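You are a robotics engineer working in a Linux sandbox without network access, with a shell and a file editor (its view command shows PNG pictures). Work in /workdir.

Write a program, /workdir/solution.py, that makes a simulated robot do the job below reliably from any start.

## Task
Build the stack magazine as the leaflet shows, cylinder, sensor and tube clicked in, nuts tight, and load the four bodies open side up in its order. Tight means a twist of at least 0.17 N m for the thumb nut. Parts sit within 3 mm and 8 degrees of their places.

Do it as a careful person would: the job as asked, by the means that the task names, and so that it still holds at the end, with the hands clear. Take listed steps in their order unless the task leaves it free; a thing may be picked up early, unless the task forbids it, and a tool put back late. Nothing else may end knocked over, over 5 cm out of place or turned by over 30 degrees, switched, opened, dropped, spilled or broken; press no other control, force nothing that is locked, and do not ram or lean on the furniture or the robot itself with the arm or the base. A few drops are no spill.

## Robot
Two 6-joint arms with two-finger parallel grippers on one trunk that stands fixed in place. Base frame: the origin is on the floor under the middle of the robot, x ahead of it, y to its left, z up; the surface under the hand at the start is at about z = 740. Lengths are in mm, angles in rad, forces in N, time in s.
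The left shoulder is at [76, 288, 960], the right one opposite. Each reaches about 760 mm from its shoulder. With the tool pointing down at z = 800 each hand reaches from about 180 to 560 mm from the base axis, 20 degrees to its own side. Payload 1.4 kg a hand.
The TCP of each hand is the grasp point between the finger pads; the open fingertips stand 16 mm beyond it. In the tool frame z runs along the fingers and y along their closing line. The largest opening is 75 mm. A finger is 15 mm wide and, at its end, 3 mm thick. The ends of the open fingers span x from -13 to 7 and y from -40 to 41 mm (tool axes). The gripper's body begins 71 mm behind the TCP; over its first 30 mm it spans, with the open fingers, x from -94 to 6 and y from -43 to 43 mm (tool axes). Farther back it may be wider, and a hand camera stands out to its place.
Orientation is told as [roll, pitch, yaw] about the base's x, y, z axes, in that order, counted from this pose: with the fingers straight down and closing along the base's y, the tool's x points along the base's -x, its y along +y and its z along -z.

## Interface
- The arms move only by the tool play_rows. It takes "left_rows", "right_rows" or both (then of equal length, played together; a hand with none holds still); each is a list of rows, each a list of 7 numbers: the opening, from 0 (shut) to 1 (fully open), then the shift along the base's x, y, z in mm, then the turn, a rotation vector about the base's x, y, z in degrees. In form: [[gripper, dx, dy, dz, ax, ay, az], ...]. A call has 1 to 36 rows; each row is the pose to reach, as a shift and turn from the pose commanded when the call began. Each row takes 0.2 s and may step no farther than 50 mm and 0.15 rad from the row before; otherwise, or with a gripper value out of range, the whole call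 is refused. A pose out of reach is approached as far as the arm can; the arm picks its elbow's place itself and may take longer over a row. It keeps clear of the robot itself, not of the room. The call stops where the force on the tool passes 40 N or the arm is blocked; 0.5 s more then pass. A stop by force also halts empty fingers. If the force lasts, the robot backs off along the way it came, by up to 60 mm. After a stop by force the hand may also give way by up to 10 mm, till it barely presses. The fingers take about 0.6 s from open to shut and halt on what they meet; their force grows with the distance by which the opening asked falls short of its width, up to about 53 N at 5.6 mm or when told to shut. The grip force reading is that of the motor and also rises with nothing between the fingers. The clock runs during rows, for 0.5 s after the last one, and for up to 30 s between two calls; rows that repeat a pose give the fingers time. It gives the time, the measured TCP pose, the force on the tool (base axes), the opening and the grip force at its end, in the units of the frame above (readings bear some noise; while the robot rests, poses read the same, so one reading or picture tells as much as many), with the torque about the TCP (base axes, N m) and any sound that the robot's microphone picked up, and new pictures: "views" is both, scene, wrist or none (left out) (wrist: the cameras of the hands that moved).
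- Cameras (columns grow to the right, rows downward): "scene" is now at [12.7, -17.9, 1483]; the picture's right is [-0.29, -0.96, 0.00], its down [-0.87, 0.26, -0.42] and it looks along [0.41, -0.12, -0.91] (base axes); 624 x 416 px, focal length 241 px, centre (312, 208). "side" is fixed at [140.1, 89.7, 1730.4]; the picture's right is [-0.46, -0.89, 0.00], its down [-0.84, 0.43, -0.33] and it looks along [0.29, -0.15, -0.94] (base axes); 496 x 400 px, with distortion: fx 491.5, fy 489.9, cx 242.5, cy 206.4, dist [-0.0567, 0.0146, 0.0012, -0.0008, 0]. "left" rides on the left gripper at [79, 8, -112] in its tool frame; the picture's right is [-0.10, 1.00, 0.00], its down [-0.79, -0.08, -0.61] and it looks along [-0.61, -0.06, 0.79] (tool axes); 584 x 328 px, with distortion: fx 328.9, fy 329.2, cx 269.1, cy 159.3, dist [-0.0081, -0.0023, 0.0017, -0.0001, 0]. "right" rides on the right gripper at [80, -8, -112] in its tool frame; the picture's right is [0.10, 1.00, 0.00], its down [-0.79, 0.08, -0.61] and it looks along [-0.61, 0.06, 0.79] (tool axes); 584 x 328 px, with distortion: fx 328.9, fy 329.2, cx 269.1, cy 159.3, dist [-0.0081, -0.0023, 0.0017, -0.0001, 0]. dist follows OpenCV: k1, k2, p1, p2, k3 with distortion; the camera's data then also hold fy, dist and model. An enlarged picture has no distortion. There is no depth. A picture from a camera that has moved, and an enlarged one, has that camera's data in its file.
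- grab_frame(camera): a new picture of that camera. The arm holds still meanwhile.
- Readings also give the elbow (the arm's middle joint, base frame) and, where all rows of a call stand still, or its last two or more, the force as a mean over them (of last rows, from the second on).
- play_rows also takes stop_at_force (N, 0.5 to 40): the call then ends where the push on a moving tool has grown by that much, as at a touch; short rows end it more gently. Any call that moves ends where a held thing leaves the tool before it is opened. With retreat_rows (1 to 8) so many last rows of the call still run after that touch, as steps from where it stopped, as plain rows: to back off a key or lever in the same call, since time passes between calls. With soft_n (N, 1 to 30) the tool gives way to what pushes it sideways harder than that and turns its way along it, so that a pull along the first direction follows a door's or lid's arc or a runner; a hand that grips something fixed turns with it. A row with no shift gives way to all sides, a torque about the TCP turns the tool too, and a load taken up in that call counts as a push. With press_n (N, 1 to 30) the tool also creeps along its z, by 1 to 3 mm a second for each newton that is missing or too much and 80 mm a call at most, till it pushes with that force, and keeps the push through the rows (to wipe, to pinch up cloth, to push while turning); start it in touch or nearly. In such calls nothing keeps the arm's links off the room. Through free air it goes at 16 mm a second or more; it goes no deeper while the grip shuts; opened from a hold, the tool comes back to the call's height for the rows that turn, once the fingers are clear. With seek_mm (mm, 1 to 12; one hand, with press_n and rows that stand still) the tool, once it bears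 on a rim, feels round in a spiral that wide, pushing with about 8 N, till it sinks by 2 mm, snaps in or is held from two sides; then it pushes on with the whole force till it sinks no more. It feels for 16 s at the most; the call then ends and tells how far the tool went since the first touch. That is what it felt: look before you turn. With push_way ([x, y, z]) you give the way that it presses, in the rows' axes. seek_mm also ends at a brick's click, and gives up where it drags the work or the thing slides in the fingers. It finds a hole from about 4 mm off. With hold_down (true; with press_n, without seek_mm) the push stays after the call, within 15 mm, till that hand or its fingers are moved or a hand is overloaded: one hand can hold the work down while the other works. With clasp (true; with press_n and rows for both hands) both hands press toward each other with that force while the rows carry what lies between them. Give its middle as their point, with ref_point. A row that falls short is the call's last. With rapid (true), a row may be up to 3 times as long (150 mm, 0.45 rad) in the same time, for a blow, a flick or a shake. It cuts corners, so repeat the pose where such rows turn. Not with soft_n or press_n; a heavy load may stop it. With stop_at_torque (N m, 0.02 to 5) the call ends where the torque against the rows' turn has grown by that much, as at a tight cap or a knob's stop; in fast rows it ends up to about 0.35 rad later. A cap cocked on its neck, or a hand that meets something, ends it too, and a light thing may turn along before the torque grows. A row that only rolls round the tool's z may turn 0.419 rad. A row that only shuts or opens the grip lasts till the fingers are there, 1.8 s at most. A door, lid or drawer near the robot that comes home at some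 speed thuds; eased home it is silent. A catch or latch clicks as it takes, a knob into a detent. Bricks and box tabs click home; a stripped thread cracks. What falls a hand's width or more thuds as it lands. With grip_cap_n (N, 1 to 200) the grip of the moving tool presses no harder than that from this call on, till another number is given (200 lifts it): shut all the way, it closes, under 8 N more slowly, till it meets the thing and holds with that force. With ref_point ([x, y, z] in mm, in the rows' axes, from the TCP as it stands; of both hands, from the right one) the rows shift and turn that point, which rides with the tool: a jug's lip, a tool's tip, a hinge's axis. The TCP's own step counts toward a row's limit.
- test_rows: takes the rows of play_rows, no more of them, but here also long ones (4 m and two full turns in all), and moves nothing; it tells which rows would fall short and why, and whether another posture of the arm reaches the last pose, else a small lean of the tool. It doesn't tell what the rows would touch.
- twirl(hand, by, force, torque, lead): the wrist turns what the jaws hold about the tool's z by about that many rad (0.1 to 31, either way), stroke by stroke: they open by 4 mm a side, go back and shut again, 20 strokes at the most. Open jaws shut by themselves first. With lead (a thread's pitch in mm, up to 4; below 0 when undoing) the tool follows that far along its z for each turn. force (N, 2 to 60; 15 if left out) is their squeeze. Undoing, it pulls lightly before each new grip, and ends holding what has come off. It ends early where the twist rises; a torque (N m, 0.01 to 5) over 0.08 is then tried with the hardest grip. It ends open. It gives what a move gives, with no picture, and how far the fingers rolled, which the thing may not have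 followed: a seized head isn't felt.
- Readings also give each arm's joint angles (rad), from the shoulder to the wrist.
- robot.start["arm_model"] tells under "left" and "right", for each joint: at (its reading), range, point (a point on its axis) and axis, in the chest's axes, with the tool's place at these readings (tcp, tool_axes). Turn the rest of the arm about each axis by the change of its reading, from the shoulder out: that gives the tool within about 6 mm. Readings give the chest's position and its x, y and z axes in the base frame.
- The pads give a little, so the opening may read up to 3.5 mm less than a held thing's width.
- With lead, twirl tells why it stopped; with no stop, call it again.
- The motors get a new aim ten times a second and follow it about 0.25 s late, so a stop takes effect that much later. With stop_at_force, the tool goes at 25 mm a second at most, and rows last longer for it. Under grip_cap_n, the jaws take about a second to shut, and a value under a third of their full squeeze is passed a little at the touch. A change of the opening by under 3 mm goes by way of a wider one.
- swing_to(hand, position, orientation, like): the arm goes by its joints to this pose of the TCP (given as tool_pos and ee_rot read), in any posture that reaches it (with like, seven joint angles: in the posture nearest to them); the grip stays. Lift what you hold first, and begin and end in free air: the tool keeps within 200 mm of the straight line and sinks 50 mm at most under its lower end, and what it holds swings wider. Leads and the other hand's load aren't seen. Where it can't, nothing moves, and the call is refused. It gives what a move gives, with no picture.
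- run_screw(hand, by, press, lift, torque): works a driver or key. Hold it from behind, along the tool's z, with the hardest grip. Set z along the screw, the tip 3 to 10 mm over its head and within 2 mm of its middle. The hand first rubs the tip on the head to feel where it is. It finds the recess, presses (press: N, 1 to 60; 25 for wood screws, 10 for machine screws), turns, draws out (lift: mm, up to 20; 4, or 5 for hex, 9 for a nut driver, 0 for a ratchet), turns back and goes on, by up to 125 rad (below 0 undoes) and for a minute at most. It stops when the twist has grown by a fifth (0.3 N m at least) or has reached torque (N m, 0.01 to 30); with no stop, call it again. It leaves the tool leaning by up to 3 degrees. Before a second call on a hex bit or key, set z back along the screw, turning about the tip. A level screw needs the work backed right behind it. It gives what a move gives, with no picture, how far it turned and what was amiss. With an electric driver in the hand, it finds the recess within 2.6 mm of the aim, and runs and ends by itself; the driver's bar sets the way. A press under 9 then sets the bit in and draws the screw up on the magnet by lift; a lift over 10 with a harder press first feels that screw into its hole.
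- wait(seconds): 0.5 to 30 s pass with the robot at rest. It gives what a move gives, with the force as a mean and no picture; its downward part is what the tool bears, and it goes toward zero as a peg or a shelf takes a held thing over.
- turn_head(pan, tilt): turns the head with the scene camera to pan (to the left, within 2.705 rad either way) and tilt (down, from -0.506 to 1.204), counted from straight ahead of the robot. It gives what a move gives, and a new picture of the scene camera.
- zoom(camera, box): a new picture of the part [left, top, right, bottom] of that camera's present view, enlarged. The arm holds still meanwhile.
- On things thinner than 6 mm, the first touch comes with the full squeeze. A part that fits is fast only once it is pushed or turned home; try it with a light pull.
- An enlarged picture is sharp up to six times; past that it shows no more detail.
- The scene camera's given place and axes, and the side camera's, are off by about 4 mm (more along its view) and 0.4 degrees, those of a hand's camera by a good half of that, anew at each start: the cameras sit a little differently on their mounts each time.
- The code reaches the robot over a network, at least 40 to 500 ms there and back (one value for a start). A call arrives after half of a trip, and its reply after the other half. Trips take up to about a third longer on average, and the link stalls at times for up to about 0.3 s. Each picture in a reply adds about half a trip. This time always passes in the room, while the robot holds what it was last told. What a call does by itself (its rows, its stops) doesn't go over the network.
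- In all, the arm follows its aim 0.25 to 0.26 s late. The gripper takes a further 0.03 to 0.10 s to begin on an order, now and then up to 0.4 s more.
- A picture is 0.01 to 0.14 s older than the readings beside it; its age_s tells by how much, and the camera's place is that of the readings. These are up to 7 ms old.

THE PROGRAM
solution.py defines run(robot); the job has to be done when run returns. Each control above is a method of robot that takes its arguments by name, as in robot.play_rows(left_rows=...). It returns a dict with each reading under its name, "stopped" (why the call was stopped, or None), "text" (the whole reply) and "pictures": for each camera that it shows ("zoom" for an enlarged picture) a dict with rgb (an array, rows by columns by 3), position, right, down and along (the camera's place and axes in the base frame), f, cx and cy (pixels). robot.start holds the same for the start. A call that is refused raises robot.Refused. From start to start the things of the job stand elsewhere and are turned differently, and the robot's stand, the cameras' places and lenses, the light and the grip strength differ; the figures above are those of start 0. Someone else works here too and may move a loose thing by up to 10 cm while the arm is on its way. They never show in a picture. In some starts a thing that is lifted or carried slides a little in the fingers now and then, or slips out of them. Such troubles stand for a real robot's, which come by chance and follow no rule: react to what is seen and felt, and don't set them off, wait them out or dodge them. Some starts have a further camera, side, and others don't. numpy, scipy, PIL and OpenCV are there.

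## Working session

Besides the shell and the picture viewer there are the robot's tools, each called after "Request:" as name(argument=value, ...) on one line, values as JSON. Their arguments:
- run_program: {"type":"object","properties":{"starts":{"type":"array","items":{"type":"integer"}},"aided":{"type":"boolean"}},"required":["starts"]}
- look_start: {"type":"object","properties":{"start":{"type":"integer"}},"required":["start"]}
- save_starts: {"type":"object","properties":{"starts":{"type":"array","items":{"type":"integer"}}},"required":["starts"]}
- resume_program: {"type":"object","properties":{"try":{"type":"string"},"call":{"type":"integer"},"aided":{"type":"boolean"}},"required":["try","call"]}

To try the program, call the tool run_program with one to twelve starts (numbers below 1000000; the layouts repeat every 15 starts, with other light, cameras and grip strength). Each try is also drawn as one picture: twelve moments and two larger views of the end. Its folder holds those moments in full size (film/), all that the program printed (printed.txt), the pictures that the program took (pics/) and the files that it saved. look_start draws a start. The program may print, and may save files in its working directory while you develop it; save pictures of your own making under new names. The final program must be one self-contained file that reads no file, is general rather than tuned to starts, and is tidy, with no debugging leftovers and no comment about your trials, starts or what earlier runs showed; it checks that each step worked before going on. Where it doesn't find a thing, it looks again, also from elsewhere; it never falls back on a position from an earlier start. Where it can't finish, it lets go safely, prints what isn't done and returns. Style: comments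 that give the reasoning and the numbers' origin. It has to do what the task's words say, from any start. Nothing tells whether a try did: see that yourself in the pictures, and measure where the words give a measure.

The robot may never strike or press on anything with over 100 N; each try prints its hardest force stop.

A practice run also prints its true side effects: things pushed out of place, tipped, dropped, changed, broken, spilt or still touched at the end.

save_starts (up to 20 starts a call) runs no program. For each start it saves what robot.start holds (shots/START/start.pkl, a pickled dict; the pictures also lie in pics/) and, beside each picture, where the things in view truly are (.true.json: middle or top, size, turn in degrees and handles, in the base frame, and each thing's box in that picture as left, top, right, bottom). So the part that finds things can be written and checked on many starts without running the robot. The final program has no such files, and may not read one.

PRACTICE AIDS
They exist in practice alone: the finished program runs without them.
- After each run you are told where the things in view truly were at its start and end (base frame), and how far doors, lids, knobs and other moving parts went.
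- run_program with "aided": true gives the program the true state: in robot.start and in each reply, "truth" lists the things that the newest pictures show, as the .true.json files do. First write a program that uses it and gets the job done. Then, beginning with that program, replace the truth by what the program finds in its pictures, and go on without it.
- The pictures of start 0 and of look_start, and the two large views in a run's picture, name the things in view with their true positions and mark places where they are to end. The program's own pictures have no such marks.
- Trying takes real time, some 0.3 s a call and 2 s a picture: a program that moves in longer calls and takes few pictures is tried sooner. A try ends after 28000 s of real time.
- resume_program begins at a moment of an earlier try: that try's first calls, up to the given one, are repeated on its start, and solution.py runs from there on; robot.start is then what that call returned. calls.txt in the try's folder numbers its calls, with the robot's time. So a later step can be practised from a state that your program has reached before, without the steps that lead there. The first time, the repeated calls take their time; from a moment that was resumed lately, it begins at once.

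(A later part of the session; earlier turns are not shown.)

```bash
cd /workdir; cat src/60_world.py src/70_robot.py src/75_cell.py
```

```text
# ---------------------------------------------------------------------------
# What is known of the room.
# ---------------------------------------------------------------------------

TABLE_Z = 740.0


class Trouble(Exception):
    """A step didn't work. The job looks at the table anew and tries it again."""


class Belief:
    """A Kalman filter over the things' places and the errors of the arms and the head."""

    def __init__(self):
        self.mean, self.cov = np.zeros(0), np.zeros((0, 0))

    def add(self, deviations):
        """Makes room for further unknowns and gives their numbers."""
        block = len(self.mean) + np.arange(len(deviations))
        self.mean, self.cov = np.pad(self.mean, (0, len(block))), np.pad(self.cov, (0, len(block)))
        self.fade(block, 0, deviations)
        return block

    def fade(self, block, kept, deviations):
        """Keeps that share of what is known of some unknowns, and adds fresh doubt."""
        self.mean[block] *= kept
        self.cov[block] *= kept
        self.cov[:, block] *= kept
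        self.cov[block, block] += np.square(deviations)

    def absorb(self, slopes, expected, found, miss):
        """Takes in a fit whose covariance shrank from expected to found. miss() tells how far
        the fit lies from the belief; repeating the step makes up for the large turns."""
        gain = self.cov @ slopes.T @ np.linalg.inv(expected)
        left = miss() - slopes @ gain @ miss()
        for k in range(3):
            self.mean += gain @ (miss() - left * (k > 0))
        self.cov -= gain @ (expected - found) @ gain.T


class Thing:
    """A thing that lies on the table in the attitude rest, or sits at seat in the frame of host."""

    def __init__(self, belief, name):
        self.belief, self.name, self.kind, self.shape = belief, name, KINDS[name], KINDS[name].shape
        self.block = belief.add(np.zeros(3))  # x, y, yaw
        self.host = self.seat = None
        self.rest, self.lost = pose(), True
        self.suspect = False  # it has given trouble, so it may have tumbled

    def lay(self, place, shift, turn):
        """Notes a new place on the table, good to that shift and turn."""
        self.host = self.seat = None
        self.lost = False
        self.rest = pose((0, 0, place[2, 3]), place[:3, :3])
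        self.belief.fade(self.block, 0, (shift, shift, turn))
        self.belief.mean[self.block[:2]] = place[:2, 3]

    def doubt(self, shift, turn):
        self.belief.fade((self.host or self).block, 1, (shift, shift, turn))

    @property
    def place(self):
        if self.host:
            return self.host.place @ self.seat
        x, y, yaw = self.belief.mean[self.block]
        return flat_pose(x, y, 0, yaw) @ self.rest

    @property
    def corners(self):
        return apply(self.place, self.shape.corners)

    def slopes(self):
        """How the thing moves in the room with each of the belief's unknowns."""
        if self.host:
            return self.host.slopes()
        out = np.zeros((6, len(self.belief.mean)))
        out[:, self.block] = adjoint(pose((*self.belief.mean[self.block[:2]], 0)))[:, [0, 1, 5]]
        return out


class Relief:
    """A map, in mm squares, of how high things stand. What is free in it can be reached from above."""

    ORIGIN, SIZE = np.array([150, -600]), (800, 1150)
    # Room to spare (beside, beneath) for the fingertips, the fingers' roots and the rest of the hand.
    MARGINS = ((2, 1.5), (6, 4), (14, 8))

    def __init__(self, items):
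        self.top = np.full(self.SIZE, TABLE_Z, np.float32)
        hulls = [apply(place, solid.corners) for shape, place in items for solid in shape.solids]
        for corners in sorted(hulls, key=lambda corners: corners[:, 2].max()):
            cells = np.rint(outline_of(corners) - self.ORIGIN).astype(np.int32)
            cv2.fillConvexPoly(self.top, cells[:, ::-1].copy(), float(corners[:, 2].max()))

    def layers(self):
        discs = (cv2.getStructuringElement(cv2.MORPH_ELLIPSE, (2 * side + 1,) * 2) for side, _ in self.MARGINS)
        return [cv2.dilate(self.top, disc) + beneath for disc, (_, beneath) in zip(discs, self.MARGINS)]

    def distances(self):
        return cv2.distanceTransform(np.uint8(self.top <= TABLE_Z), cv2.DIST_L2, 5)

    def look_up(self, layer, points):
        cells = np.clip(np.rint(points[..., :2] - self.ORIGIN).astype(int), 0, np.subtract(self.SIZE, 1))
        return layer[cells[..., 0], cells[..., 1]]

    def distance(self, points):
        """How far each point lies beside the nearest thing."""
        return self.look_up(self.distances, points)

    def clearance(self, tools, groups):
        """How far the tool could sink from each pose; groups has its points for each margin."""
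        room = []
        for layer, points in zip(self.layers, groups):
            if len(points):
                points = apply(tools, points)
                room.append((points[..., 2] - self.look_up(layer, points)).min(-1))
        return np.min(room, 0)


# ---------------------------------------------------------------------------
# The robot: cameras that measure, and arms that go where the belief says they truly are.
# ---------------------------------------------------------------------------

class Camera:
    """A camera whose true place differs from its reading by unknowns of the belief."""

    def __init__(self, cell, name):
        self.cell, self.name, self.belief = cell, name, cell.belief
        self.view = View(cell.robot.start["pictures"][name])  # the newest whole picture

    def frame(self):
        self.view = View(self.cell.robot.grab_frame(camera=self.name)["pictures"][self.name])
        return self.view

    def close_up(self, points, margin):
        """An enlarged picture of these points in the camera's frame, and margin mm round them."""
        pixels = self.view.project(points) + 0.5
        size = self.view.size
        span = np.ptp(pixels, axis=0) + 2 * margin * self.view.f / points[:, 2].mean()
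        span = size * np.clip((span / size).max(), 1 / 6, 1)  # past six times there is no more detail
        corner = np.clip((pixels.min(0) + pixels.max(0) - span) / 2, 0, size - span)
        box = [float(v) for v in (*corner, *(corner + span))]
        return View(self.cell.robot.zoom(camera=self.name, box=box)["pictures"]["zoom"])

    def fit(self, view, thing, loose=spread(0.15, 0.1 * DEG), doubt=None):
        """Fits a thing where the belief expects it; loose is how far it may be off besides.
        It is sought within doubt mm, or as far off and as much turned as the belief allows."""
        eye, eye_slopes = self.eye(view)
        guess, back = inv(eye) @ thing.place, inv(thing.place)
        slopes = adjoint(back) @ (thing.slopes() - eye_slopes)
        cov = slopes @ self.belief.cov @ slopes.T + loose
        joined = [seat.part for seat in self.cell.seats if seat.done and seat.part.host is thing]
        others = [(shape, back @ place) for shape, place in self.cell.items([thing, *joined], (eye[:3, 3], thing))]
        fit = Fit(view, thing.shape, guess, cov, lambda place: [(shape, place @ p) for shape, p in others] + self.own_items(),
                  [(part.shape, part.seat) for part in joined])
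        fit.slopes, fit.expected, fit.thing = slopes, cov, thing
        up, step = back[:3, 2], 6 / thing.kind.radius  # a step turns the thing's ends by 6 mm
        steps = 0 if doubt else min(round(2.5 * np.sqrt(up @ cov[3:, 3:] @ up) / step), 9)
        doubt = doubt or 3 * np.sqrt(np.linalg.eigvalsh(cov[:3, :3]).max()) + 2
        fit.search(doubt * view.f[0] / max(guess[2, 3], 60), np.outer(np.arange(-steps, steps + 1) * step, up))
        return fit.refine([width for width in (4, 2.5, 1.5, 0.8, 0.4) if width < max(2, doubt / 3)])

    def believe(self, fit):
        def miss():
            return pose_step(inv(fit.thing.place) @ self.eye(fit.view)[0] @ fit.place)

        self.belief.absorb(fit.slopes, fit.expected, fit.cov, miss)


class Head(Camera):
    def __init__(self, cell):
        super().__init__(cell, "scene")
        self.block = self.belief.add((4, 4, 7, 0.4 * DEG, 0.4 * DEG, 0.4 * DEG))  # as the task tells

    def eye(self, view):
        """The camera's true pose, and how it moves in the room with each unknown."""
        eye = view.pose @ step_pose(self.belief.mean[self.block])
        slopes = np.zeros((6, len(self.belief.mean)))
        slopes[:, self.block] = adjoint(eye)
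        return eye, slopes

    def own_items(self):
        return []

    def mosaic(self, pan):
        """The table and the leaflet in one large picture, put together from nine enlarged ones."""
        robot = self.cell.robot
        self.view = View(robot.turn_head(pan=pan, tilt=0.9)["pictures"]["scene"])
        self.belief.fade(self.block, 1, [1.5] * 3 + [0.15 * DEG] * 3)  # the neck doesn't repeat exactly
        tile = self.view.size / 4
        nearest = self.view.project(apply(inv(self.view.pose), (200, 0, TABLE_Z)))
        corner = np.clip(np.rint(nearest - tile * (1.5, 3)), 0, tile)
        tiles = [[robot.zoom(camera="scene", box=(np.tile(corner + tile * (i, j), 2) + (0, 0, *tile)).tolist())
                  ["pictures"]["zoom"] for i in range(3)] for j in range(3)]
        return View({**tiles[0][0], "rgb": np.vstack([np.hstack([t["rgb"] for t in row]) for row in tiles])})


class Arm(Camera):
    """An arm with its hand and camera.

    Its readings miss the truth by up to 6 degrees. A zero error and a slight gain error in each
    joint and a shift of its foot explain that but for a rest of about 0.8 mm and 0.15 degrees,
    which is new after each move (backlash, mostly) and four times as large while it presses.
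    """

    MIDDLE = np.array([0, 0.6, 1.4, 1.0, 0, 0])  # a usual posture, from which the gain errors count
    REST = np.array([0.8, 0.8, 0.6, 0.15 * DEG, 0.15 * DEG, 0.15 * DEG])

    def __init__(self, cell, hand):
        super().__init__(cell, hand)
        self.zeros, self.gains, self.foot, self.rest = map(
            self.belief.add, ([2 * DEG] * 6, [0.008] * 6, [8.0] * 3, self.REST))
        self.take(cell.robot.start)
        start, model = cell.robot.start, cell.robot.start["arm_model"][hand]
        tool = (pose(start["chest position"], np.transpose(start["chest axes"]))
                @ pose(model["tcp"], np.transpose(model["tool_axes"])))
        self.given_mount = self.mount = step_pose(pose_step(inv(tool) @ self.view.pose))
        self.opening = FULL_OPENING  # as ordered
        self.held = None  # the thing in the fingers
        self.taken = self.grip = None  # its pose in the tool's frame: as taken, and as last seen
        self.clicked = self.calibrated = False
        self.errand, self.mishaps = PARKS[hand], []  # where it last went, and where that ended in trouble

    def take(self, reply):
        self.reply = reply
        axes = Rotation.from_euler("xyz", reply[self.name + "_ee_rot"]).as_matrix() @ DOWN
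        self.reading = pose(reply[self.name + "_tool_pos"], axes)
        self.width = reply[self.name + "_gripper_width"]

    def true(self, reading):
        angles, points, axes = posture(self.name, reading)
        mean = self.belief.mean
        tool = bend(reading, points, axes, mean[self.zeros] + mean[self.gains] * (angles - self.MIDDLE))
        return shifted(tool, mean[self.foot]) @ step_pose(mean[self.rest])

    def reading_for(self, tool):
        reading = tool
        for _ in range(4):
            reading = reading @ inv(self.true(reading)) @ tool
        return reading

    @property
    def tool(self):
        return self.true(self.reading)

    def eye(self, view):
        """The camera's true pose, and how it moves in the room with each unknown."""
        reading = view.pose @ inv(self.given_mount)
        tool = self.true(reading)
        angles = posture(self.name, reading)[0]
        _, points, axes = posture(self.name, shifted(tool, -self.belief.mean[self.foot]))
        slopes = np.zeros((6, len(self.belief.mean)))
        slopes[:, self.zeros] = np.c_[np.cross(points + self.belief.mean[self.foot], axes), axes].T
        slopes[:, self.gains] = slopes[:, self.zeros] * (angles - self.MIDDLE)
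        slopes[:3, self.foot] = np.eye(3)
        slopes[:, self.rest] = adjoint(tool)
        return tool @ self.mount, slopes

    def own_items(self, held=True):
        items = [(cached_hand(round(self.width)), inv(self.mount))]
        if held and self.held:
            items.append((self.held.shape, inv(self.mount) @ self.grip))
        return items

    def find_fingers(self):
        """Measures where the camera sits on the hand, by the outline of the open fingers."""
        cov = adjoint(self.given_mount) @ spread((2, 2, 3), 0.25 * DEG) @ adjoint(self.given_mount).T
        fit = Fit(self.view, hand_shape(FULL_OPENING), inv(self.given_mount), cov)
        fit.search(20).refine([2, 1, 0.6, 0.4])
        if fit.support > 0.65:
            self.mount = inv(fit.place)
        return fit.support > 0.65

    def look_at_held(self, view, doubt):
        """Measures how the held thing lies in the fingers. The pads centre it and square it."""
        cov = spread(np.multiply((1, 0.3, 1), doubt), np.multiply((0.5, 1.5, 0.5), doubt * DEG))
        cov = adjoint(inv(self.taken)) @ cov @ adjoint(inv(self.taken)).T
        fit = Fit(view, self.held.shape, inv(self.mount) @ self.taken, cov, lambda _: self.own_items(False))
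        return fit.search((2 + 2 * doubt) * view.f[0] / 140).refine([1.5, 0.8, 0.4, 0.25])

    def slack(self, tools):
        """How far (rad) the tightest joint is from its end; below zero the pose is out of reach.
        Each 2 mm of room beside the robot's own body count as 0.01 rad."""
        tools = np.array(tools)
        tools[..., :3, 3] -= self.belief.mean[self.foot]
        angles = posture(self.name, tools)[0]
        bent = angles[..., 2] - FOREARM_BEND
        angles = angles - self.belief.mean[self.zeros]
        room = np.minimum(angles - JOINT_LOW, JOINT_HIGH - angles).min(-1)
        # The last of the stretching gains little reach, so it counts less.
        room = np.minimum(room, 0.4 * np.minimum(bent, angles[..., 2] - FOREARM_BEND))
        return np.minimum(room, 0.05 + trunk_room(self.name, tools) / 200)

    def dislike(self, tools):
        """A cost for poses like those at which something went wrong, so that a new try differs."""
        cost = np.zeros(np.shape(tools)[:-2])
        for mishap in self.mishaps:
            far = ((tools - mishap)[..., :2, 3] ** 2).sum(-1) / 50 ** 2
            turned = ((tools - mishap)[..., :3, :3] ** 2).sum((-1, -2)) / 0.5 ** 2
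            cost += np.exp(-far - turned)
        return cost

    def call(self, control, **arguments):
        reply = getattr(self.cell.robot, control)(**arguments)
        for arm in self.cell.arms:
            arm.take(reply)
        self.belief.fade(self.rest, 0, self.REST)
        self.clicked |= "snap" in reply.get("heard", "")
        if self.name in reply.get("pictures", {}):
            self.view = View(reply["pictures"][self.name])
            self.reading = self.view.pose @ inv(self.given_mount)  # steadier than the tool's own reading
        return reply

    def play(self, steps, **options):
        """Plays rows, each a shift and a rotation vector."""
        rows = [[float(v) for v in (self.opening / FULL_OPENING, *step[:3], *step[3:] / DEG)] for step in steps]
        return self.call("play_rows", **{self.name + "_rows": rows}, **options)

    def play_poses(self, readings, origin, **options):
        """Goes from the reading origin through the others."""
        reply = self.play([row_to(origin, reading) for reading in readings], **options)
        if reply["stopped"] or norm((self.reading - readings[-1])[:3, 3]) > 20:
            raise Trouble(f"the {self.name} arm was held up ({reply['stopped'] or 'short of its goal'})")

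    def follow(self, path, pace=30.0, look=False, **options):
        """Moves along true poses at up to pace mm a row, easing in and out."""
        path = [self.reading] + [self.reading_for(tool) for tool in path]
        steps = [pose_step(inv(a) @ b) for a, b in zip(path, path[1:])]
        # Rows may turn by 0.15 rad, so 0.1 rad counts as much as 30 mm.
        marks = np.cumsum([0] + [max(norm(s[:3]), 300 * norm(s[3:]), 1e-3) for s in steps])
        count = int(np.ceil(marks[-1] / pace)) + 2 * (marks[-1] > 10)
        speeds = np.minimum(np.minimum(np.arange(count) + 1, count - np.arange(count)), 3)
        poses = []
        for mark in np.cumsum(speeds) / speeds.sum() * marks[-1]:
            k = min(np.searchsorted(marks, mark), len(steps))
            poses.append(between(path[k - 1], path[k], (mark - marks[k - 1]) / (marks[k] - marks[k - 1])))
        origin, most = path[0], min(int(840 / pace), 35)  # rows in one call, for under half a turn
        while poses:
            batch, poses = poses[:most], poses[most:]
            if poses or not look:
                self.play_poses(batch, origin, **options)
            else:  # one more row lets it come to rest for the picture
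                self.play_poses(batch + batch[-1:], origin, views="wrist", **options)
            origin = batch[-1]

    def settle(self, tool):
        """Comes down on a pose from 9 mm above it, and takes a picture.

        A joint sticks till its aim is about 2 mm off at the tool. A shrinking circle leaves every
        joint in the middle of that band, so the arm ends within about 0.4 mm of its usual miss.
        """
        heights = np.r_[5, np.linspace(9, 7, 8), 5.5, 4, 2.5, 1.3, 0.4, 0]
        radii = np.r_[1.5, np.linspace(3, 0, 8), np.zeros(6)]
        way = radii[:, None] * np.resize(spokes(EZ, 5), (len(radii), 3)) + np.outer(heights, EZ)
        self.play_poses([self.reading_for(shifted(tool, step)) for step in way], self.reading, views="wrist")

    def press(self, force, seconds):
        """Pushes straight down and takes a picture."""
        way = unit((self.reading_for(shifted(self.tool, -5 * EZ)) - self.reading)[:3, 3])
        self.play(np.zeros((round(seconds / 0.2), 6)), press_n=force, push_way=way.tolist(), views="wrist")
        self.belief.fade(self.rest, 0, 4 * self.REST)

    def open(self, opening, **options):
        self.opening = min(opening, FULL_OPENING)
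        return self.play(np.zeros((2, 6)), **options)

    def raised(self, tool, height, least=0.04):
        """The pose that much higher, drawn back toward the shoulder if the reach is too short."""
        tool = shifted(tool, height * EZ)
        back = unit((SHOULDERS[self.name] - tool[:3, 3]) * [1, 1, 0])
        options = [shifted(tool, back * k) for k in range(0, 200, 5)]
        slack = self.slack(options)
        return options[np.argmax(slack >= min(least, slack.max()))]

    def vantage(self, point, roll, height):
        """A pose above a point, or as near to that as the arm gets, with the hand rolled so far."""
        out = unit((point - SHOULDERS[self.name]) * [1, 1, 0])
        axes = rot(np.arctan2(out[1], out[0]) * EZ) @ rot(-15 * DEG * EY) @ rot(roll * EZ) @ DOWN
        return self.raised(pose(point - 10 * out, axes), height, 0.15)

    def sweep(self, a, b):
        """Poses from a to b with all joints turning evenly, so that each of them is in reach."""
        a, b = self.reading_for(a), self.reading_for(b)
        angles, points, axes = posture(self.name, a)
        turns = posture(self.name, b)[0] - angles
        shares = np.linspace(0, 1, int(np.abs(turns).max() / 0.06) + 2)
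        return [self.true(bend(a, points, axes, share * turns)) for share in shares[:-1]] + [self.true(b)]

    def travel(self, goal, **options):
        """Goes up, across and down to goal, by the lowest way that is well clear of everything.
        The other arm makes room first."""
        for other in self.cell.arms:
            if other is not self and goal is not PARKS[self.name]:
                other.park()
        self.errand = goal
        relief = self.cell.relief(without=self.held)
        points = np.vstack(cached_points(round(max(self.opening, self.width))))
        if self.held:
            points = np.r_[points, apply(self.grip, self.held.shape.corners)]
        groups = ((), (), points)
        ends = self.tool, goal
        lifts = [np.clip(8 - relief.clearance(end, groups), 0, 250) for end in ends]
        tops = [end[2, 3] + lift for end, lift in zip(ends, lifts)]
        for level in range(int(min(tops)), 1100, 15):
            a, b = (self.raised(end, max(top, level) - end[2, 3]) for end, top in zip(ends, tops))
            across = self.sweep(a, b)
            trunk = trunk_room(self.name, across)
            if relief.clearance(across, groups).min() > 3 and trunk.min() > min(0, trunk[0], trunk[-1]) - 3:
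                return self.follow(across + [goal], **options)
        raise Trouble(f"the {self.name} arm finds no free way")

    def park(self):
        if gap(self.tool, PARKS[self.name])[0] > 50:
            self.travel(PARKS[self.name])

    def viewpoint(self, eyes, target):
        """The handiest pose that puts the camera at one of these eyes (the first are the best) with
        the target above the fingers in its picture, and what that costs."""
        angles = itertools.product(range(0, 360, 15), range(-20, 41, 10), range(-30, 31, 15))
        axes = Rotation.from_euler("ZYX", list(angles), degrees=True).as_matrix() @ DOWN
        tools = np.tile(np.eye(4), (len(eyes), len(axes), 1, 1))
        tools[..., :3, :3], tools[..., :3, 3] = axes, eyes[:, None] - axes @ self.mount[:3, 3]
        points = np.einsum("ei,aij->eaj", target - eyes, axes @ self.mount[:3, :3])
        share = self.view.project(points) / self.view.size
        good = (np.abs(share - (0.47, 0.24)) < (0.3, 0.1)).all(-1) & (self.slack(tools) > 0.1)
        if good.any():
            good[good] = self.cell.relief().clearance(tools[good], ((), (), np.vstack(cached_points(FULL_OPENING)))) > 0
        costs = np.linalg.norm(tools - self.tool, axis=-2) @ (1, 0, 1, 0.01) + np.linspace(0, 1, len(eyes))[:, None]
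        costs += 3 * self.dislike(tools)
        best = np.unravel_index(np.where(good, costs, np.inf).argmin(), good.shape)
        return tools[best], costs[best] if good.any() else np.inf


def row_to(origin, goal):
    return np.r_[goal[:3, 3] - origin[:3, 3], rotvec(goal @ inv(origin))]


@functools.lru_cache(None)
def cached_hand(opening):
    return hand_shape(opening)


@functools.lru_cache(None)
def cached_points(opening):
    return hand_points(opening)


class Cell:
    """The robot and all that it knows of its table."""

    def __init__(self, robot):
        self.robot, self.belief = robot, Belief()
        self.head = Head(self)
        self.arms = [Arm(self, hand) for hand in HANDS]
        self.things, self.seats = [], []
        self.base = self.table_front = self.wall = None
        self.fixtures = []  # shapes and poses of what must not be touched

    def loose(self, name=None):
        """The parts (of that name) that are still to be fitted."""
        return [t for t in self.things if t is not self.base and not (t.host or t.lost) and name in (None, t.name)]

    def parts_of(self, thing):
        """The shapes of a thing and of all that is fitted to it, with their poses in its frame."""
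        return [(thing.shape, pose())] + [(t.shape, t.seat) for t in self.things if t.host is thing]

    def items(self, without=(), near=None):
        """Shapes and poses of the things that aren't held; with near = (eye, thing), only of
        those that may hide that thing or show right behind it."""
        held = [arm.held for arm in self.arms]
        things = [t for t in self.things if t not in without and t not in held and not (t.host or t).lost]
        if near:
            eye, target = near[0], near[1].place[:3, 3]
            line = target + np.outer(np.linspace(-0.1, 0.2, 7), eye - target)
            things = [t for t in things if np.linalg.norm((line - t.place[:3, 3])[:, :2], axis=1).min()
                      < t.kind.radius + near[1].kind.radius + 10]
        return [(t.shape, t.place) for t in things]

    def relief(self, without=None):
        return Relief(self.items([without]) + self.fixtures)
```

```bash
cd /workdir; cat src/80_plan.py src/85_hands.py
```

```text
# ---------------------------------------------------------------------------
# Planning: which hand takes a part, how, and by way of which spot on the table.
# ---------------------------------------------------------------------------

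PAD = np.array([-1.0, 0.0, 10.0])  # the point of the pads that takes hold, 6 mm from their end
ROOM_TO_TAKE, ROOM_TO_LEAVE = 14.0, 8.0  # how much wider than the part the fingers stand
LEAST_SLACK = 0.05  # rad
STOP_COST = 3.0  # setting a part down on the way counts as much as leaning by 40 degrees twice


class Grips:
    """Ways to hold a part: the tool's poses in the part's frame, each with a width and a cost.

    The hand may lean about its closing line, which is what gives it the reach for far things, and
    take hold a little higher to clear what is beneath. up is the upward direction in the part's
    frame where it is taken; where it is left upright, the hand leans by lean at most.
    """

    def __init__(self, holds, up=EZ, lean=55 * DEG, rises=(0, 1.5, 3, 4.5)):
        tools, widths, costs = [], [], []
        for (point, axis, width, cost), way, angle in itertools.product(holds, (1, -1), range(-55, 56, 5)):
            y = way * axis
            z = rot(angle * DEG * y) @ -EZ
            if abs(angle) * DEG > lean or up @ z > -np.cos(56 * DEG) or abs(up @ y) > 0.2:
                continue
            axes = np.c_[np.cross(y, z), y, z]
            for rise in rises:
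                tools.append(pose(point + rise * unit(up + EZ) - axes @ PAD, axes))
                widths.append(width)
                costs.append(cost + rise / 10)
        self.tools, self.widths, self.costs = np.reshape(tools, (-1, 4, 4)), np.array(widths), np.array(costs)

    def rate(self, arm, places, hover, relief=None, room=0.0):
        """The cost of each grip at each of the part's places: infinite if out of reach or blocked."""
        tools = np.asarray(places)[..., None, :, :] @ self.tools
        slack = np.minimum(arm.slack(tools), arm.slack(pose(hover * EZ) @ tools) + 0.02)
        lean = np.arccos(np.clip(-tools[..., 2, 2], -1, 1))
        costs = np.where(slack > LEAST_SLACK, (lean / (35 * DEG)) ** 2 + 0.06 / np.maximum(slack, 0.01), np.inf)
        costs += arm.dislike(tools)
        for width in set(self.widths) if relief else ():
            chosen = np.isfinite(costs) & (self.widths == width)
            if chosen.any():
                clear = relief.clearance(tools[chosen], cached_points(min(width + room, FULL_OPENING))) >= 0
                costs[chosen] += np.where(clear, 0, np.inf)
        return costs


class Move:
    """One hand takes a thing with the tool at hold (in the thing's frame) and leaves it at goal."""

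    def __init__(self, arm, thing, hold, width, goal, cost):
        self.arm, self.thing, self.hold, self.width, self.goal, self.cost = arm, thing, hold, width, goal, cost
        self.path = [thing.place, goal]


def cheapest(moves):
    return min(filter(None, moves), key=lambda move: move.cost, default=None)


def alike(thing):
    """The poses that a thing may be said to have, all with the same side up."""
    places = thing.place @ thing.kind.spins
    return places[np.linalg.norm(places[:, 2, :3] - places[0, 2, :3], axis=1) < 0.1]


def plan_move(cell, thing, goal, seat=None):
    """The best move of a thing to goal, which is that seat's place or one on the table; or None."""
    here, there = alike(thing), goal @ thing.kind.spins
    up = here[0, 2, :3]
    grips = Grips(seat.holds, up, seat.lean) if seat else Grips(thing.kind.holds, up)
    reliefs = cell.relief(), cell.relief(without=thing)
    hover, room = (seat.depth + 15, ROOM_TO_LEAVE) if seat else (35, ROOM_TO_TAKE)
    best = None
    for arm in cell.arms if len(grips.tools) else ():
        take = grips.rate(arm, here, 35, reliefs[0], ROOM_TO_TAKE)
        leave = grips.rate(arm, there, hover, reliefs[1], room)
        costs = take.min(0) + leave.min(0) + grips.costs
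        k = costs.argmin()
        if costs[k] < (best.cost if best else np.inf):
            spin = inv(thing.place) @ here[take[:, k].argmin()]
            best = Move(arm, thing, spin @ grips.tools[k], grips.widths[k],
                        there[leave[:, k].argmin()] @ inv(spin), costs[k])
    return best


def free_places(cell, thing, lane):
    """Upright poses on the table, by spot and turn, and how much room each leaves round the thing."""
    spots = itertools.product(np.arange(cell.table_front + 25, 570, 25), np.arange(-420, cell.wall - 100, 30))
    places = np.array([flat_pose(x, y, TABLE_Z, 0) for x, y in spots])[:, None] @ KINDS["nut"].spins
    rim = apply(places, thing.shape.corners[::3].tolist() + [(0, 0, 0)])
    ground = Shape(1000)
    if lane is not None:
        ground.prism(lane, TABLE_Z, TABLE_Z + 1, "table")
    room = Relief(cell.items([thing]) + cell.fixtures + [(ground, pose())]).distance(rim).min(-1)
    room[rim[..., 0].min(-1) < cell.table_front + 15] = 0
    return places[room.max(1) > 20], room[room.max(1) > 20]


def plan_stop(cell, thing, goal, seat, lane=None):
    """The best move of a thing to a free spot, from where it is to go on to goal; or None."""
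    places, room = free_places(cell, thing, lane)
    here = alike(thing)
    first = Grips(thing.kind.holds, here[0, 2, :3], rises=(1.5, 4.5))
    second = Grips(seat.holds, EZ, seat.lean, rises=(0,))
    legs, relief = np.full((2, *room.shape), np.inf), cell.relief()
    for arm in cell.arms if len(first.tools) else ():
        take = first.rate(arm, here, 35, relief, ROOM_TO_TAKE).min(0) + first.costs
        leave = second.rate(arm, goal @ thing.kind.spins, seat.depth + 15).min(0) + second.costs
        for leg, grips, end in zip(legs, (first, second), (take, leave)):
            if np.isfinite(end).any():
                np.minimum(leg, (grips.rate(arm, places, 35) + end).min(-1), out=leg)
    # Turns that leave the thing the same needn't be the same for both legs.
    legs = legs.reshape(2, len(places), len(thing.kind.spins), -1).min(2)
    places, room = places[:, :legs.shape[2]], room[:, :legs.shape[2]]
    # Where one stop won't do, the thing comes nearer to the ground that both hands share.
    nearer = 4 * STOP_COST + np.linalg.norm(places[..., :2, 3] - (cell.table_front, 0), axis=-1) / 50
    costs = legs[0] + np.minimum(legs[1], nearer) + np.where(room > 20, (35 / np.maximum(room, 1)) ** 2, np.inf)
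    for k in np.argsort(costs, axis=None)[:12]:
        move = np.isfinite(costs.flat[k]) and plan_move(cell, thing, places.reshape(-1, 4, 4)[k])
        if move:
            move.cost = costs.flat[k] + STOP_COST
            return move
    return None


def lane_of(move):
    """The outline of the ground that a thing and the hand's low parts sweep along a move's path."""
    hand = apply(move.hold, np.vstack(cached_points(move.width + ROOM_TO_TAKE)))
    points = apply(move.path, np.r_[move.thing.shape.corners, hand]).reshape(-1, 3)
    return outline_of(points[points[:, 2] < TABLE_Z + 65])


def in_lane(cell, move):
    """The parts that are in the way of that move, the nearest to the robot first."""
    lane, now = lane_of(move), outline_of(move.thing.corners)
    things = [t for t in cell.loose() if t is not move.thing
              and beside(lane, t.corners) < min(18, beside(now, t.corners) - 1)]
    return sorted(things, key=lambda t: t.place[0, 3])


def plan_aside(cell, move, base_place):
    """A move of one of the parts that are in another move's way."""
    for thing in in_lane(cell, move):
        seat = next(seat for seat in cell.seats if seat.name == thing.name and not seat.part)
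        aside = plan_stop(cell, thing, base_place @ seat.pose, seat, lane_of(move))
        if aside:
            return aside
    raise Trouble(f"no hand can get at the {move.thing.name}")


def plan_step(cell, seat):
    """The next move toward filling a seat, and whether it ends there."""
    goal, things = cell.base.place @ seat.pose, cell.loose(seat.name)
    direct = cheapest(plan_move(cell, thing, goal, seat) for thing in things)
    if direct and direct.cost < STOP_COST + 1.5:
        return direct, True
    move = cheapest([direct] + [plan_stop(cell, thing, goal, seat) for thing in things])
    if move:
        return move, move is direct
    # Neighbours are in the way of the grip that would be the best without them.
    wishes = []
    for thing, arm in itertools.product(things, cell.arms):
        here = alike(thing)
        grips = Grips(thing.kind.holds, here[0, 2, :3])
        relief = Relief([(t.shape, t.place) for t in cell.things if t is thing or t not in cell.loose()] + cell.fixtures)
        costs = grips.rate(arm, here, 35, relief, ROOM_TO_TAKE) + grips.costs
        wishes += [Move(arm, thing, inv(thing.place) @ here[j] @ grips.tools[k], grips.widths[k], thing.place, costs[j, k])
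                   for j, k in np.argwhere(np.isfinite(costs))]
    if not wishes:
        raise Trouble(f"the {seat.name} is out of reach")
    return plan_aside(cell, cheapest(wishes), cell.base.place), False


def nut_slack(cell, places):
    """How well the studs can be reached from straight above, with the base at each of these places."""
    rolls = KINDS["nut"].spins @ pose(axes=DOWN)
    slack = [[arm.slack(places[:, None] @ pose((*stud, STUD_TOP + 20)) @ rolls) for arm in cell.arms] for stud in STUDS]
    return np.sort(slack)[..., -10].max(1).min(0)  # over more than half a turn of the hand


def towed(place, post, way):
    """The base's pose after one post has been pulled by way; it swings in behind like a trailer.

    Its friction against turning acts as if it stood on a ring of 50 mm radius.
    """
    lever = place[:3, :3] @ (*post, 0)
    angle = wrap(np.arctan2(lever[1], lever[0]) - np.arctan2(way[1], way[0]))
    left = 2 * np.arctan(np.tan(angle / 2) * np.exp(-norm(way) * norm(post) / (50 ** 2 + norm(post) ** 2)))
    return shifted(place, lever + way) @ flat_pose(0, 0, 0, left - angle) @ pose((-post[0], -post[1], 0))


def efforts_at(cell, places):
    """What each part costs with the base at each of these places: as it lies now, and set aside."""
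    efforts = {}
    for seat in (seat for seat in cell.seats if not seat.part):
        grips = Grips(seat.holds, EZ, seat.lean, rises=(0,))
        goals = (places @ seat.pose)[:, None] @ KINDS[seat.name].spins
        leave = np.array([grips.rate(arm, goals, seat.depth + 15).min(1) + grips.costs for arm in cell.arms])
        for thing in [t for t in cell.loose(seat.name) if t not in efforts][:1]:
            take = np.array([grips.rate(arm, alike(thing), 35).min(0) for arm in cell.arms])
            stop = leave.min((0, 2)) + STOP_COST + 1
            efforts[thing] = np.minimum((take[:, None] + leave).min((0, 2)), stop), stop
    return efforts


def plan_drag(cell):
    """The drag that brings the base to where the job takes the least effort; None if it may stay."""
    base = cell.base
    post = min(STUDS, key=lambda post: apply(base.place, (*post, 0))[0])
    ways = np.array([(0, 0, 0), *itertools.product(range(-260, 21, 12), range(-300, 301, 15), [0])], float)
    ways = ways[ways @ base.place[:3, :3] @ (*post, 0) >= 0]  # a trailer can't be pushed
    places = np.array([towed(base.place, post, way) for way in ways])
    corners, fixtures = apply(places, base.shape.corners), Relief(cell.fixtures)
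    room = np.minimum(corners[..., 0].min(1) - cell.table_front, fixtures.distance(corners).min(1) - 60)
    # Less is asked of the place where it stands than of one to aim at, as a drag ends a little off.
    spare = np.where(ways.any(1), 1, 0)
    good = (room > -20 + 22 * spare) & (nut_slack(cell, places) > 0.08 + 0.05 * spare)
    ways, places = ways[good], places[good]
    efforts = efforts_at(cell, places)
    moves = [Move(None, base, None, 0, base.place, sum(e[0][0] for e in efforts.values()) - 2)] if good[0] else []
    grips = Grips([hold for hold in base.kind.holds if hold[0][:2] == post], rises=(0,))
    relief = Relief([(t.shape, t.place) for t in cell.things if t not in cell.loose()] + cell.fixtures)
    for arm in cell.arms:
        costs = grips.rate(arm, base.place, 35, relief, ROOM_TO_TAKE) + grips.rate(arm, places, 35)
        for k in np.flatnonzero(np.isfinite(costs.min(1)) & ways.any(1)):
            move = Move(arm, base, grips.tools[costs[k].argmin()], 16, places[k], costs[k].min())
            count = int(norm(ways[k]) / 20) + 1
            move.path = [towed(base.place, post, ways[k] * step / count) for step in range(count + 1)]
            aside = in_lane(cell, move)
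            move.cost += norm(ways[k]) / 100 + sum(e[t in aside][k] for t, e in efforts.items())
            room = fixtures.distance(apply(move.path, base.shape.corners)).min(1)
            if room.min() > min(35, room[0] - 3):  # its far corner swings out toward the leaflet
                moves.append(move)
    if not moves or cheapest(moves).cost == np.inf:
        raise Trouble("there is no way to bring the base within reach")
    return cheapest(moves) if cheapest(moves).arm else None


# ---------------------------------------------------------------------------
# Handling: take a thing, put it down, fit it in.
# ---------------------------------------------------------------------------

LEAST_SUPPORT = 0.4  # true fits find 55 to 100 % of the edges


def look_from(cell, eyes, target):
    """Takes a picture of target from one of these points; gives the arm that did."""
    (tool, cost), arm = min(((arm.viewpoint(eyes, target), arm) for arm in cell.arms), key=lambda best: best[0][1])
    if cost == np.inf:
        raise Trouble("no hand gets a view")
    arm.travel(tool, look=True)
    return arm


def look_at(cell, thing):
    middle = thing.corners.mean(0)
    return look_from(cell, np.concatenate([middle + r * spokes(EZ, 12) + 190 * EZ for r in (90, 160)]), middle)


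def sight(arm, thing):
    """Measures a thing in the hand's newest picture; a second try allows that it was nudged."""
    for _ in range(2):
        fit = arm.fit(arm.view, thing)
        if fit.support > LEAST_SUPPORT:
            arm.believe(fit)
            return
        thing.doubt(6, 5 * DEG)
    raise Trouble(f"the {thing.name} isn't where it was expected")


def take(arm, thing, hold, width):
    """Closes the fingers on a thing, with the tool at hold in the thing's frame."""
    planned, thing.suspect = thing.place, True  # till it has been put down again
    top = apply(planned, thing.shape.corners)[:, 2].max()
    arm.opening = min(width + ROOM_TO_TAKE, FULL_OPENING)
    arm.travel(arm.raised(planned @ hold, max(top - (planned @ hold)[2, 3] + 28, 30)), look=True)
    sight(arm, thing)
    arm.follow([shifted(thing.place @ hold, 25 * EZ), thing.place @ hold], pace=12, look=True)
    for attempt in range(4):
        sight(arm, thing)
        miss = pose_step(inv(arm.tool) @ thing.place @ hold)
        if norm(miss[:3] / (1.5, 2, 1.2)) < 1 + attempt / 3 and norm(miss[3:]) < 2.5 * DEG:
            break
        arm.settle(thing.place @ hold)
    else:
        raise Trouble(f"the fingers don't get round the {thing.name}")
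    arm.open(0)
    if not width - 4.5 < arm.width < width + 2:
        arm.open(width + ROOM_TO_TAKE)
        raise Trouble(f"the fingers didn't close squarely on the {thing.name}")
    # Closing centres the thing between the pads and squares it with them.
    arm.held = thing
    arm.taken = arm.grip = step_pose(miss * [1, 0, 1, 0, 1, 0]) @ inv(hold)


def check_grip(arm):
    """Measures the held thing in a close picture, once as it was taken and once as if it had slid."""
    points = apply(inv(arm.mount) @ arm.grip, arm.held.shape.corners)
    view = arm.close_up(points, 8)
    fit, slid = arm.look_at_held(view, 1), arm.look_at_held(view, 5)
    if slid.support > fit.support + 0.12:
        fit, arm.taken = slid, arm.mount @ slid.place
    if fit.support < 0.35:
        raise Trouble(f"the {arm.held.name} doesn't lie in the fingers as it should")
    arm.grip = arm.mount @ fit.place


def leave(arm, height):
    """Lets go, rises by height and takes a picture."""
    arm.open(arm.width + 1 + ROOM_TO_LEAVE)
    arm.held = None
    arm.follow([arm.raised(arm.tool, height)], pace=15, look=True)


def put(arm, goal):
    """Sets the held thing down on the table."""
    thing = arm.held
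    arm.travel(arm.raised(goal @ inv(arm.grip), 20), look=True)
    check_grip(arm)
    tool = goal @ inv(arm.grip)
    arm.follow([shifted(tool, 12 * EZ), shifted(tool, -0.7 * EZ)], pace=5)
    thing.lay(shifted(goal, ((arm.tool @ arm.grip) - goal)[:3, 3] * [1, 1, 0]), 1.5, 2 * DEG)
    leave(arm, 30)
    sight(arm, thing)
    thing.suspect = False


def set_aside(arm):
    """Lowers the held thing onto the nearest free spot, by touch, as it may lie askew in the fingers."""
    places, room = free_places(arm.cell, arm.held, None)
    tools = places[room > 25] @ inv(arm.grip)
    costs = np.linalg.norm(tools - arm.tool, axis=-2) @ (1, 0, 1, 0.01)
    good = np.minimum(arm.slack(tools), arm.slack(pose(30 * EZ) @ tools)) > LEAST_SLACK
    good &= arm.cell.relief(arm.held).clearance(tools, cached_points(round(arm.width + 10))) > -2
    tool = tools[np.where(good, costs, np.inf).argmin()] if good.any() else arm.held.place @ inv(arm.grip)
    arm.travel(arm.raised(tool, 30))
    arm.follow([shifted(tool, 18 * EZ)], pace=6)
    arm.press(3, 3)
    leave(arm, 50)


def offset(place, goal, points):
    """How far the worst of these points of a thing at place lies beside its goal."""
    return np.linalg.norm((apply(place, points) - apply(goal, points))[:, :2], axis=1).max()


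def line_up(arm, base, seat, points, play):
    """Brings the held thing to seat, in the base's frame, and gives the tool's best pose to aim at.

    Each move ends a little off at random, so later misses are only corrected in part.
    """
    aim = base.place @ seat @ inv(arm.grip)
    for attempt in range(1, 7):
        arm.settle(aim)
        sight(arm, base)
        miss = offset(arm.tool @ arm.grip, base.place @ seat, points)
        aim = between(arm.tool, base.place @ seat @ inv(arm.grip), max(1 / attempt, (miss - 1) / max(miss, 1)))
        if miss < play * (0.7 + 0.3 * attempt):
            return aim
    raise Trouble(f"the {arm.held.name} can't be lined up")


def drag(move):
    """Pulls the base along by a post; of a long way, only the first 100 mm."""
    arm, base = move.arm, move.thing
    path = move.path if len(move.path) < 9 else move.path[:6]
    take(arm, base, move.hold, move.width)
    arm.held = None  # it stays on the table
    tools = [place @ inv(path[0]) @ arm.tool for place in path[1:]]
    # The soft arm trails its aim by 9 mm under the base's friction.
    lead = 9 * unit((tools[-1] - arm.tool)[:3, 3])
    arm.follow(tools + [shifted(tools[-1], lead)], pace=8)
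    arm.play([np.r_[-lead, 0, 0, 0]])
    base.lay(path[-1], 8, 8 * DEG)
    leave(arm, 70)
    sight(arm, base)
```

```bash
cd /workdir; cat src/87_fit.py src/95_job.py
```

```text
# ---------------------------------------------------------------------------
# Fitting the parts in.
# ---------------------------------------------------------------------------

BRIDGE_TOP = 51.9
PITCH = 1.0  # of the studs' M6 thread
# Where to aim beside the seat after a miss, along the camera's view and across it.
SIDESTEPS = ((0, 0), (0, 0), (0.8, 0), (-0.8, 0), (0, 0.7), (0, -0.7), (1.5, 0), (-1.5, 0))


def height_over(arm, place):
    """How far the held part is above that place on the base, by the newest picture."""
    base = arm.cell.base
    base.doubt(0.5, 0.3 * DEG)
    sight(arm, base)
    return (inv(base.place @ place) @ arm.tool @ arm.grip)[2, 3]


def push_home(arm, seat, place):
    """Pushes the lined-up part down, the harder the surer it is in its guides; tells if it is home."""
    if seat.name.endswith("body"):
        arm.follow([shifted(arm.tool, -6 * EZ)], pace=2, look=True)
        return height_over(arm, place) < 4
    for force in (6, 12, 20, 30) if seat.clicks else (6, 12):
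        arm.press(force, 1.6 + seat.depth / 20)
        if seat.clicks and arm.clicked:
            return True
        height = height_over(arm, place)
        if height < 2 and not seat.clicks:
            return True
        if height > seat.depth - 2.2:
            # It stands on the rim, whose height is known. That tells how far it is from the
            # camera, which the picture of a small part leaves open by a millimetre or two.
            ray = unit((arm.grip - arm.mount)[:3, 3])
            sink = arm.tool[2, :3] @ ray
            arm.taken = shifted(arm.grip, ray * np.clip((seat.depth - height) * sink / (sink ** 2 + 0.2), -2, 2))
            return False
    return False


def insert(arm, seat, place):
    """Brings the held part to its place on the base. After a miss it lifts it and tries again."""
    base, thing = arm.cell.base, arm.held
    points = thing.shape.corners * [1, 1, 0] if len(thing.kind.spins) < ROUND else np.zeros((1, 3))
    arm.travel(base.place @ shifted(place, (seat.depth + 12) * EZ) @ inv(arm.grip), look=True)
    arm.clicked = False
    for along, across in SIDESTEPS:
        check_grip(arm)
        sight(arm, base)
        side = (inv(base.place) @ arm.tool)[:3, 1]
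        above = shifted(place, along * np.cross(side, EZ) + across * side + (seat.depth + 3) * EZ)
        aim = line_up(arm, base, above, points, seat.play)
        arm.follow([aim, shifted(aim, -7 * EZ)], pace=1.2)
        if push_home(arm, seat, place):
            return
        # A light pull tells a part that is fast, though no click was heard, from a loose one.
        arm.follow([shifted(arm.tool, 5 * EZ)], pace=2, look=True)
        if seat.clicks and height_over(arm, place) < 1:
            return
        arm.follow([base.place @ shifted(above, 5 * EZ) @ inv(arm.grip)], pace=4, look=True)
    raise Trouble(f"the {thing.name} doesn't go in")


def seated(arm, thing, shift, turn):
    """Measures a fitted part, which may be that far off: its pose on the base, and the fit's support."""
    fit = arm.fit(arm.view, thing, spread(shift, turn))
    return inv(thing.host.place) @ arm.eye(arm.view)[0] @ fit.place, fit.support


def arc_round(arm, nut):
    """The longest sweep, clockwise and under half a turn, that the upright hand can make round a nut.

    At this height the pads cover the nut all along its way, and their tips clear the bridge by 4 mm.
    """
    point = apply(nut.host.place, (*nut.seat[:2, 3], BRIDGE_TOP + 10))
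    out = point - SHOULDERS[arm.name]
    yaws = np.arctan2(out[1], out[0]) + np.arange(2.1, -2.1, -0.13)
    tools = np.array([flat_pose(*point, yaw) for yaw in yaws]) @ pose(-DOWN @ PAD, DOWN)
    free = (arm.slack(tools) > LEAST_SLACK) & (arm.cell.relief(nut).clearance(tools, cached_points(32)) > -1)
    runs = [list(run) for ok, run in itertools.groupby(range(len(free)), free.__getitem__) if ok]
    run = max(runs, key=len, default=[])
    spare = max(len(run) - 27, 0) // 2
    return tools[run[spare:spare + 27]]


def reach_nut(cell, nut, holder):
    """Brings round a nut the fingers that can turn it the farthest; gives that arm.
    holder is the arm that has just put the nut on its stud, if any."""
    arm = max(cell.arms, key=lambda arm: len(arc_round(arm, nut)) * (1.4 if arm is holder else 1)
              / (1 + arm.dislike(arc_round(arm, nut)[4:5]).sum()))
    if len(arc_round(arm, nut)) < 8:
        raise Trouble("no hand has room to turn the nut")
    if arm is holder:
        return arm
    if holder:
        leave(holder, 45)
    arm.opening = 32
    arm.travel(arm.raised(arc_round(arm, nut)[4], 25), look=True)
    sight(arm, cell.base)
    arm.settle(shifted(arc_round(arm, nut)[4], 14 * EZ))
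    sight(arm, cell.base)
    arm.follow([arc_round(arm, nut)[4]], pace=4)
    return arm


def turn_nut(arm, nut, turns, **options):
    """Turns the gripped nut clockwise through these angles; gives the twist that is felt at the end."""
    axis, tool = pose(nut.place[:3, 3]), arm.tool
    tools = [axis @ flat_pose(0, 0, -PITCH * turn / (2 * np.pi), -turn) @ inv(axis) @ tool for turn in turns]
    reply = arm.play([row_to(arm.reading, arm.reading_for(tool)) for tool in tools], **options)
    return reply[arm.name + "_moment"][2]


def tighten(arm, nut):
    """Runs a nut down its stud, stroke by stroke, and pulls it tight.

    Once it bears on the bridge the twist grows by 1 N m for each rad, and at about 0.4 N m the
    pads slip, which spares the thread. The stop at 0.3 N m includes the joints' friction, so a
    further 0.35 rad follows, and the twist must then stand well over the 0.17 N m asked for.
    """
    base = nut.host
    free = []  # the twist that is felt while the nut runs freely
    for stroke in range(60):
        tools = arc_round(arm, nut)
        if len(tools) < 8:
            raise Trouble(f"the {arm.name} hand has no room to turn the nut")
        here = np.argmin([gap(arm.tool, tool)[1] for tool in tools])
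        arm.open(32)
        arm.follow(tools[here::-1], pace=40, look=True)
        for attempt in range(3):
            base.doubt(0.5, 0.3 * DEG)
            sight(arm, base)
            tools = arc_round(arm, nut)
            if norm((arm.tool - tools[0])[:3, 3]) < 3 + attempt:
                break
            arm.settle(tools[0])
        place, support = seated(arm, nut, (0.2, 0.2, 2), 0.5 * DEG)
        arm.open(0)
        if not 18 < arm.width < 24:
            raise Trouble("the fingers didn't close squarely on the nut")
        if support > LEAST_SUPPORT:
            nut.seat = shifted(nut.seat, (place - nut.seat)[2, 3] * EZ)
        start = arm.reading
        twist = turn_nut(arm, nut, 0.13 * np.arange(1, len(tools) - 3), stop_at_torque=0.3)
        stopped = arm.reply["stopped"]
        nut.seat = shifted(nut.seat, -PITCH * gap(start, arm.reading)[1] / (2 * np.pi) * EZ)
        if nut.seat[2, 3] > BRIDGE_TOP + 0.6:
            free += [] if stopped else [twist]
        elif stopped or nut.seat[2, 3] < BRIDGE_TOP:
            twist = turn_nut(arm, nut, np.minimum(0.05 * np.arange(1, 10), 0.35))
            if twist - np.median(free or [0.06]) > 0.22:
                return leave(arm, 45)
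    raise Trouble("the nut doesn't get tight")


# ---------------------------------------------------------------------------
# The job: the leaflet's steps in their order, each one checked.
# ---------------------------------------------------------------------------

def relocate(move):
    take(move.arm, move.thing, move.hold, move.width)
    put(move.arm, move.goal)


def bring_base(cell):
    """Drags the base to where the hands can work on it, after clearing the way."""
    for _ in range(14):
        move = plan_drag(cell)
        if not move:
            return
        if in_lane(cell, move):
            relocate(plan_aside(cell, move, move.goal))
        else:
            drag(move)
    raise Trouble("the base doesn't get to a good place")


def fill(cell, seat):
    """Brings a part to its seat, by way of the table if one grip won't do; gives the arm."""
    if not cell.loose(seat.name):
        raise Trouble(f"the {seat.name} can't be found")
    facing_known = seat.name != "sensor"
    for _ in range(6):
        if not facing_known and tilt_of(cell.loose("sensor")[0].place) < 0.5:
            find_window(cell, cell.loose("sensor")[0])
            facing_known = True
        move, ends_there = plan_step(cell, seat)
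        if ends_there:
            arm, place = move.arm, inv(cell.base.place) @ move.goal
            take(arm, move.thing, move.hold, move.width)
            insert(arm, seat, place)
            if seat.name == "pusher":  # against its stop, where its hole meets the cylinder's pin
                arm.follow([shifted(arm.tool, 5 * cell.base.place[:3, 0])], pace=1)
                place = shifted(place, 1.5 * EX)
            seat.part, move.thing.host, move.thing.seat = move.thing, cell.base, place
            arm.held = None
            if seat.name != "nut":
                leave(arm, 45)
            return arm
        relocate(move)
    raise Trouble(f"the {seat.name} can't be brought to its place")


def confirm(cell, arm, seat):
    """Checks by pictures, from up to three sides, that a part sits where it should. If it doesn't,
    it counts as loose again."""
    thing, base = seat.part, cell.base
    for _ in range(3):
        arm = arm or look_at(cell, thing)
        base.doubt(0.5, 0.3 * DEG)
        sight(arm, base)
        place, support = seated(arm, thing, 1.5, 1.5 * DEG)
        shift, turn = gap(thing.seat, place)
        if support > LEAST_SUPPORT and shift < 2.5 and turn < 4 * DEG:
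            return
        arm.mishaps.append(arm.tool)
        arm = None
    seat.part = None
    thing.lay(base.place @ place, 2, 2 * DEG)
    raise Trouble(f"the {thing.name} doesn't sit as it should")


def confirm_body(cell, seat):
    """Checks, by a look down the tube, that a body has dropped onto the ones before it."""
    thing, base = seat.part, cell.base
    below = sum(s.done for s in cell.seats if s.name.endswith("body"))
    bottom = pose((*seat.pose[:2, 3], 12.5 + 25 * below))
    for _ in range(3):
        rim = apply(base.place @ seat.pose, 10 * EZ)
        arm = look_from(cell, rim + np.array([(0, 0, 0), *(10 * spokes(EZ, 8)), *(20 * spokes(EZ, 8))]) + 170 * EZ, rim)
        sight(arm, base)
        view = arm.close_up(apply(inv(arm.eye(arm.view)[0]), rim + 24 * spokes(EZ, 8)), 10)
        found = []  # its size in the picture tells how high it is
        for height in range(0, 105 - 25 * below, 12):
            thing.seat = shifted(bottom, height * EZ)
            fit = arm.fit(view, thing, spread((1.5, 1.5, 5), 1 * DEG), doubt=5)
            found.append((fit.support, (inv(base.place @ bottom) @ arm.eye(view)[0] @ fit.place)[2, 3]))
        thing.seat = bottom
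        support, height = max(found)
        if support > LEAST_SUPPORT and abs(height) < 8:
            return
        arm.mishaps.append(arm.tool)
    raise Trouble(f"the {thing.name} isn't seen on the stack")


def work(cell, attempt):
    """Looks at the table and goes on from the first step that isn't done."""
    survey(cell, pan=(0.0, 0.2, -0.2)[attempt % 3])
    if cell.base.lost:
        raise Trouble("the base can't be found")
    if not any(seat.part for seat in cell.seats if seat.name == "bridge"):  # it covers the base's handles
        bring_base(cell)
    for seat in cell.seats:
        if seat.done:
            continue
        arm = None if seat.part else fill(cell, seat)
        if seat.name == "nut":
            tighten(reach_nut(cell, seat.part, arm), seat.part)
        elif seat.name.endswith("body"):
            confirm_body(cell, seat)
        else:
            confirm(cell, arm, seat)
        seat.done = True


def let_go(arm):
    """Frees a hand after a trouble: it sets down what it still holds, and rises."""
    thing = arm.held
    if thing and arm.width > 4:
        arm.follow([arm.raised(arm.tool, 30)], pace=8)
        set_aside(arm)
    elif arm.tool[2, 3] < TABLE_Z + 160:
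        leave(arm, 50)
    arm.held = None


def run(robot):
    cell = Cell(robot)
    for arm in cell.arms:
        arm.find_fingers()
    failures = []  # how many steps were done at each trouble
    while len(failures) < 20 and failures[-6:].count(sum(seat.done for seat in cell.seats)) < 6:
        try:
            for arm in cell.arms if failures else ():
                let_go(arm)
            work(cell, failures.count(sum(seat.done for seat in cell.seats)))
            for arm in cell.arms:
                arm.park()
            print("The stack magazine is built and loaded.")
            return
        except (Trouble, robot.Refused) as trouble:
            print(f"Trouble: {trouble}.")
            failures.append(sum(seat.done for seat in cell.seats))
            for arm in cell.arms:
                arm.mishaps += [] if arm.errand is PARKS[arm.name] else [arm.errand]
    for arm in cell.arms:
        with contextlib.suppress(Trouble, robot.Refused):
            let_go(arm)
            arm.park()
    print("Not done:", ", ".join(seat.name for seat in cell.seats if not seat.done) or "any step")
```

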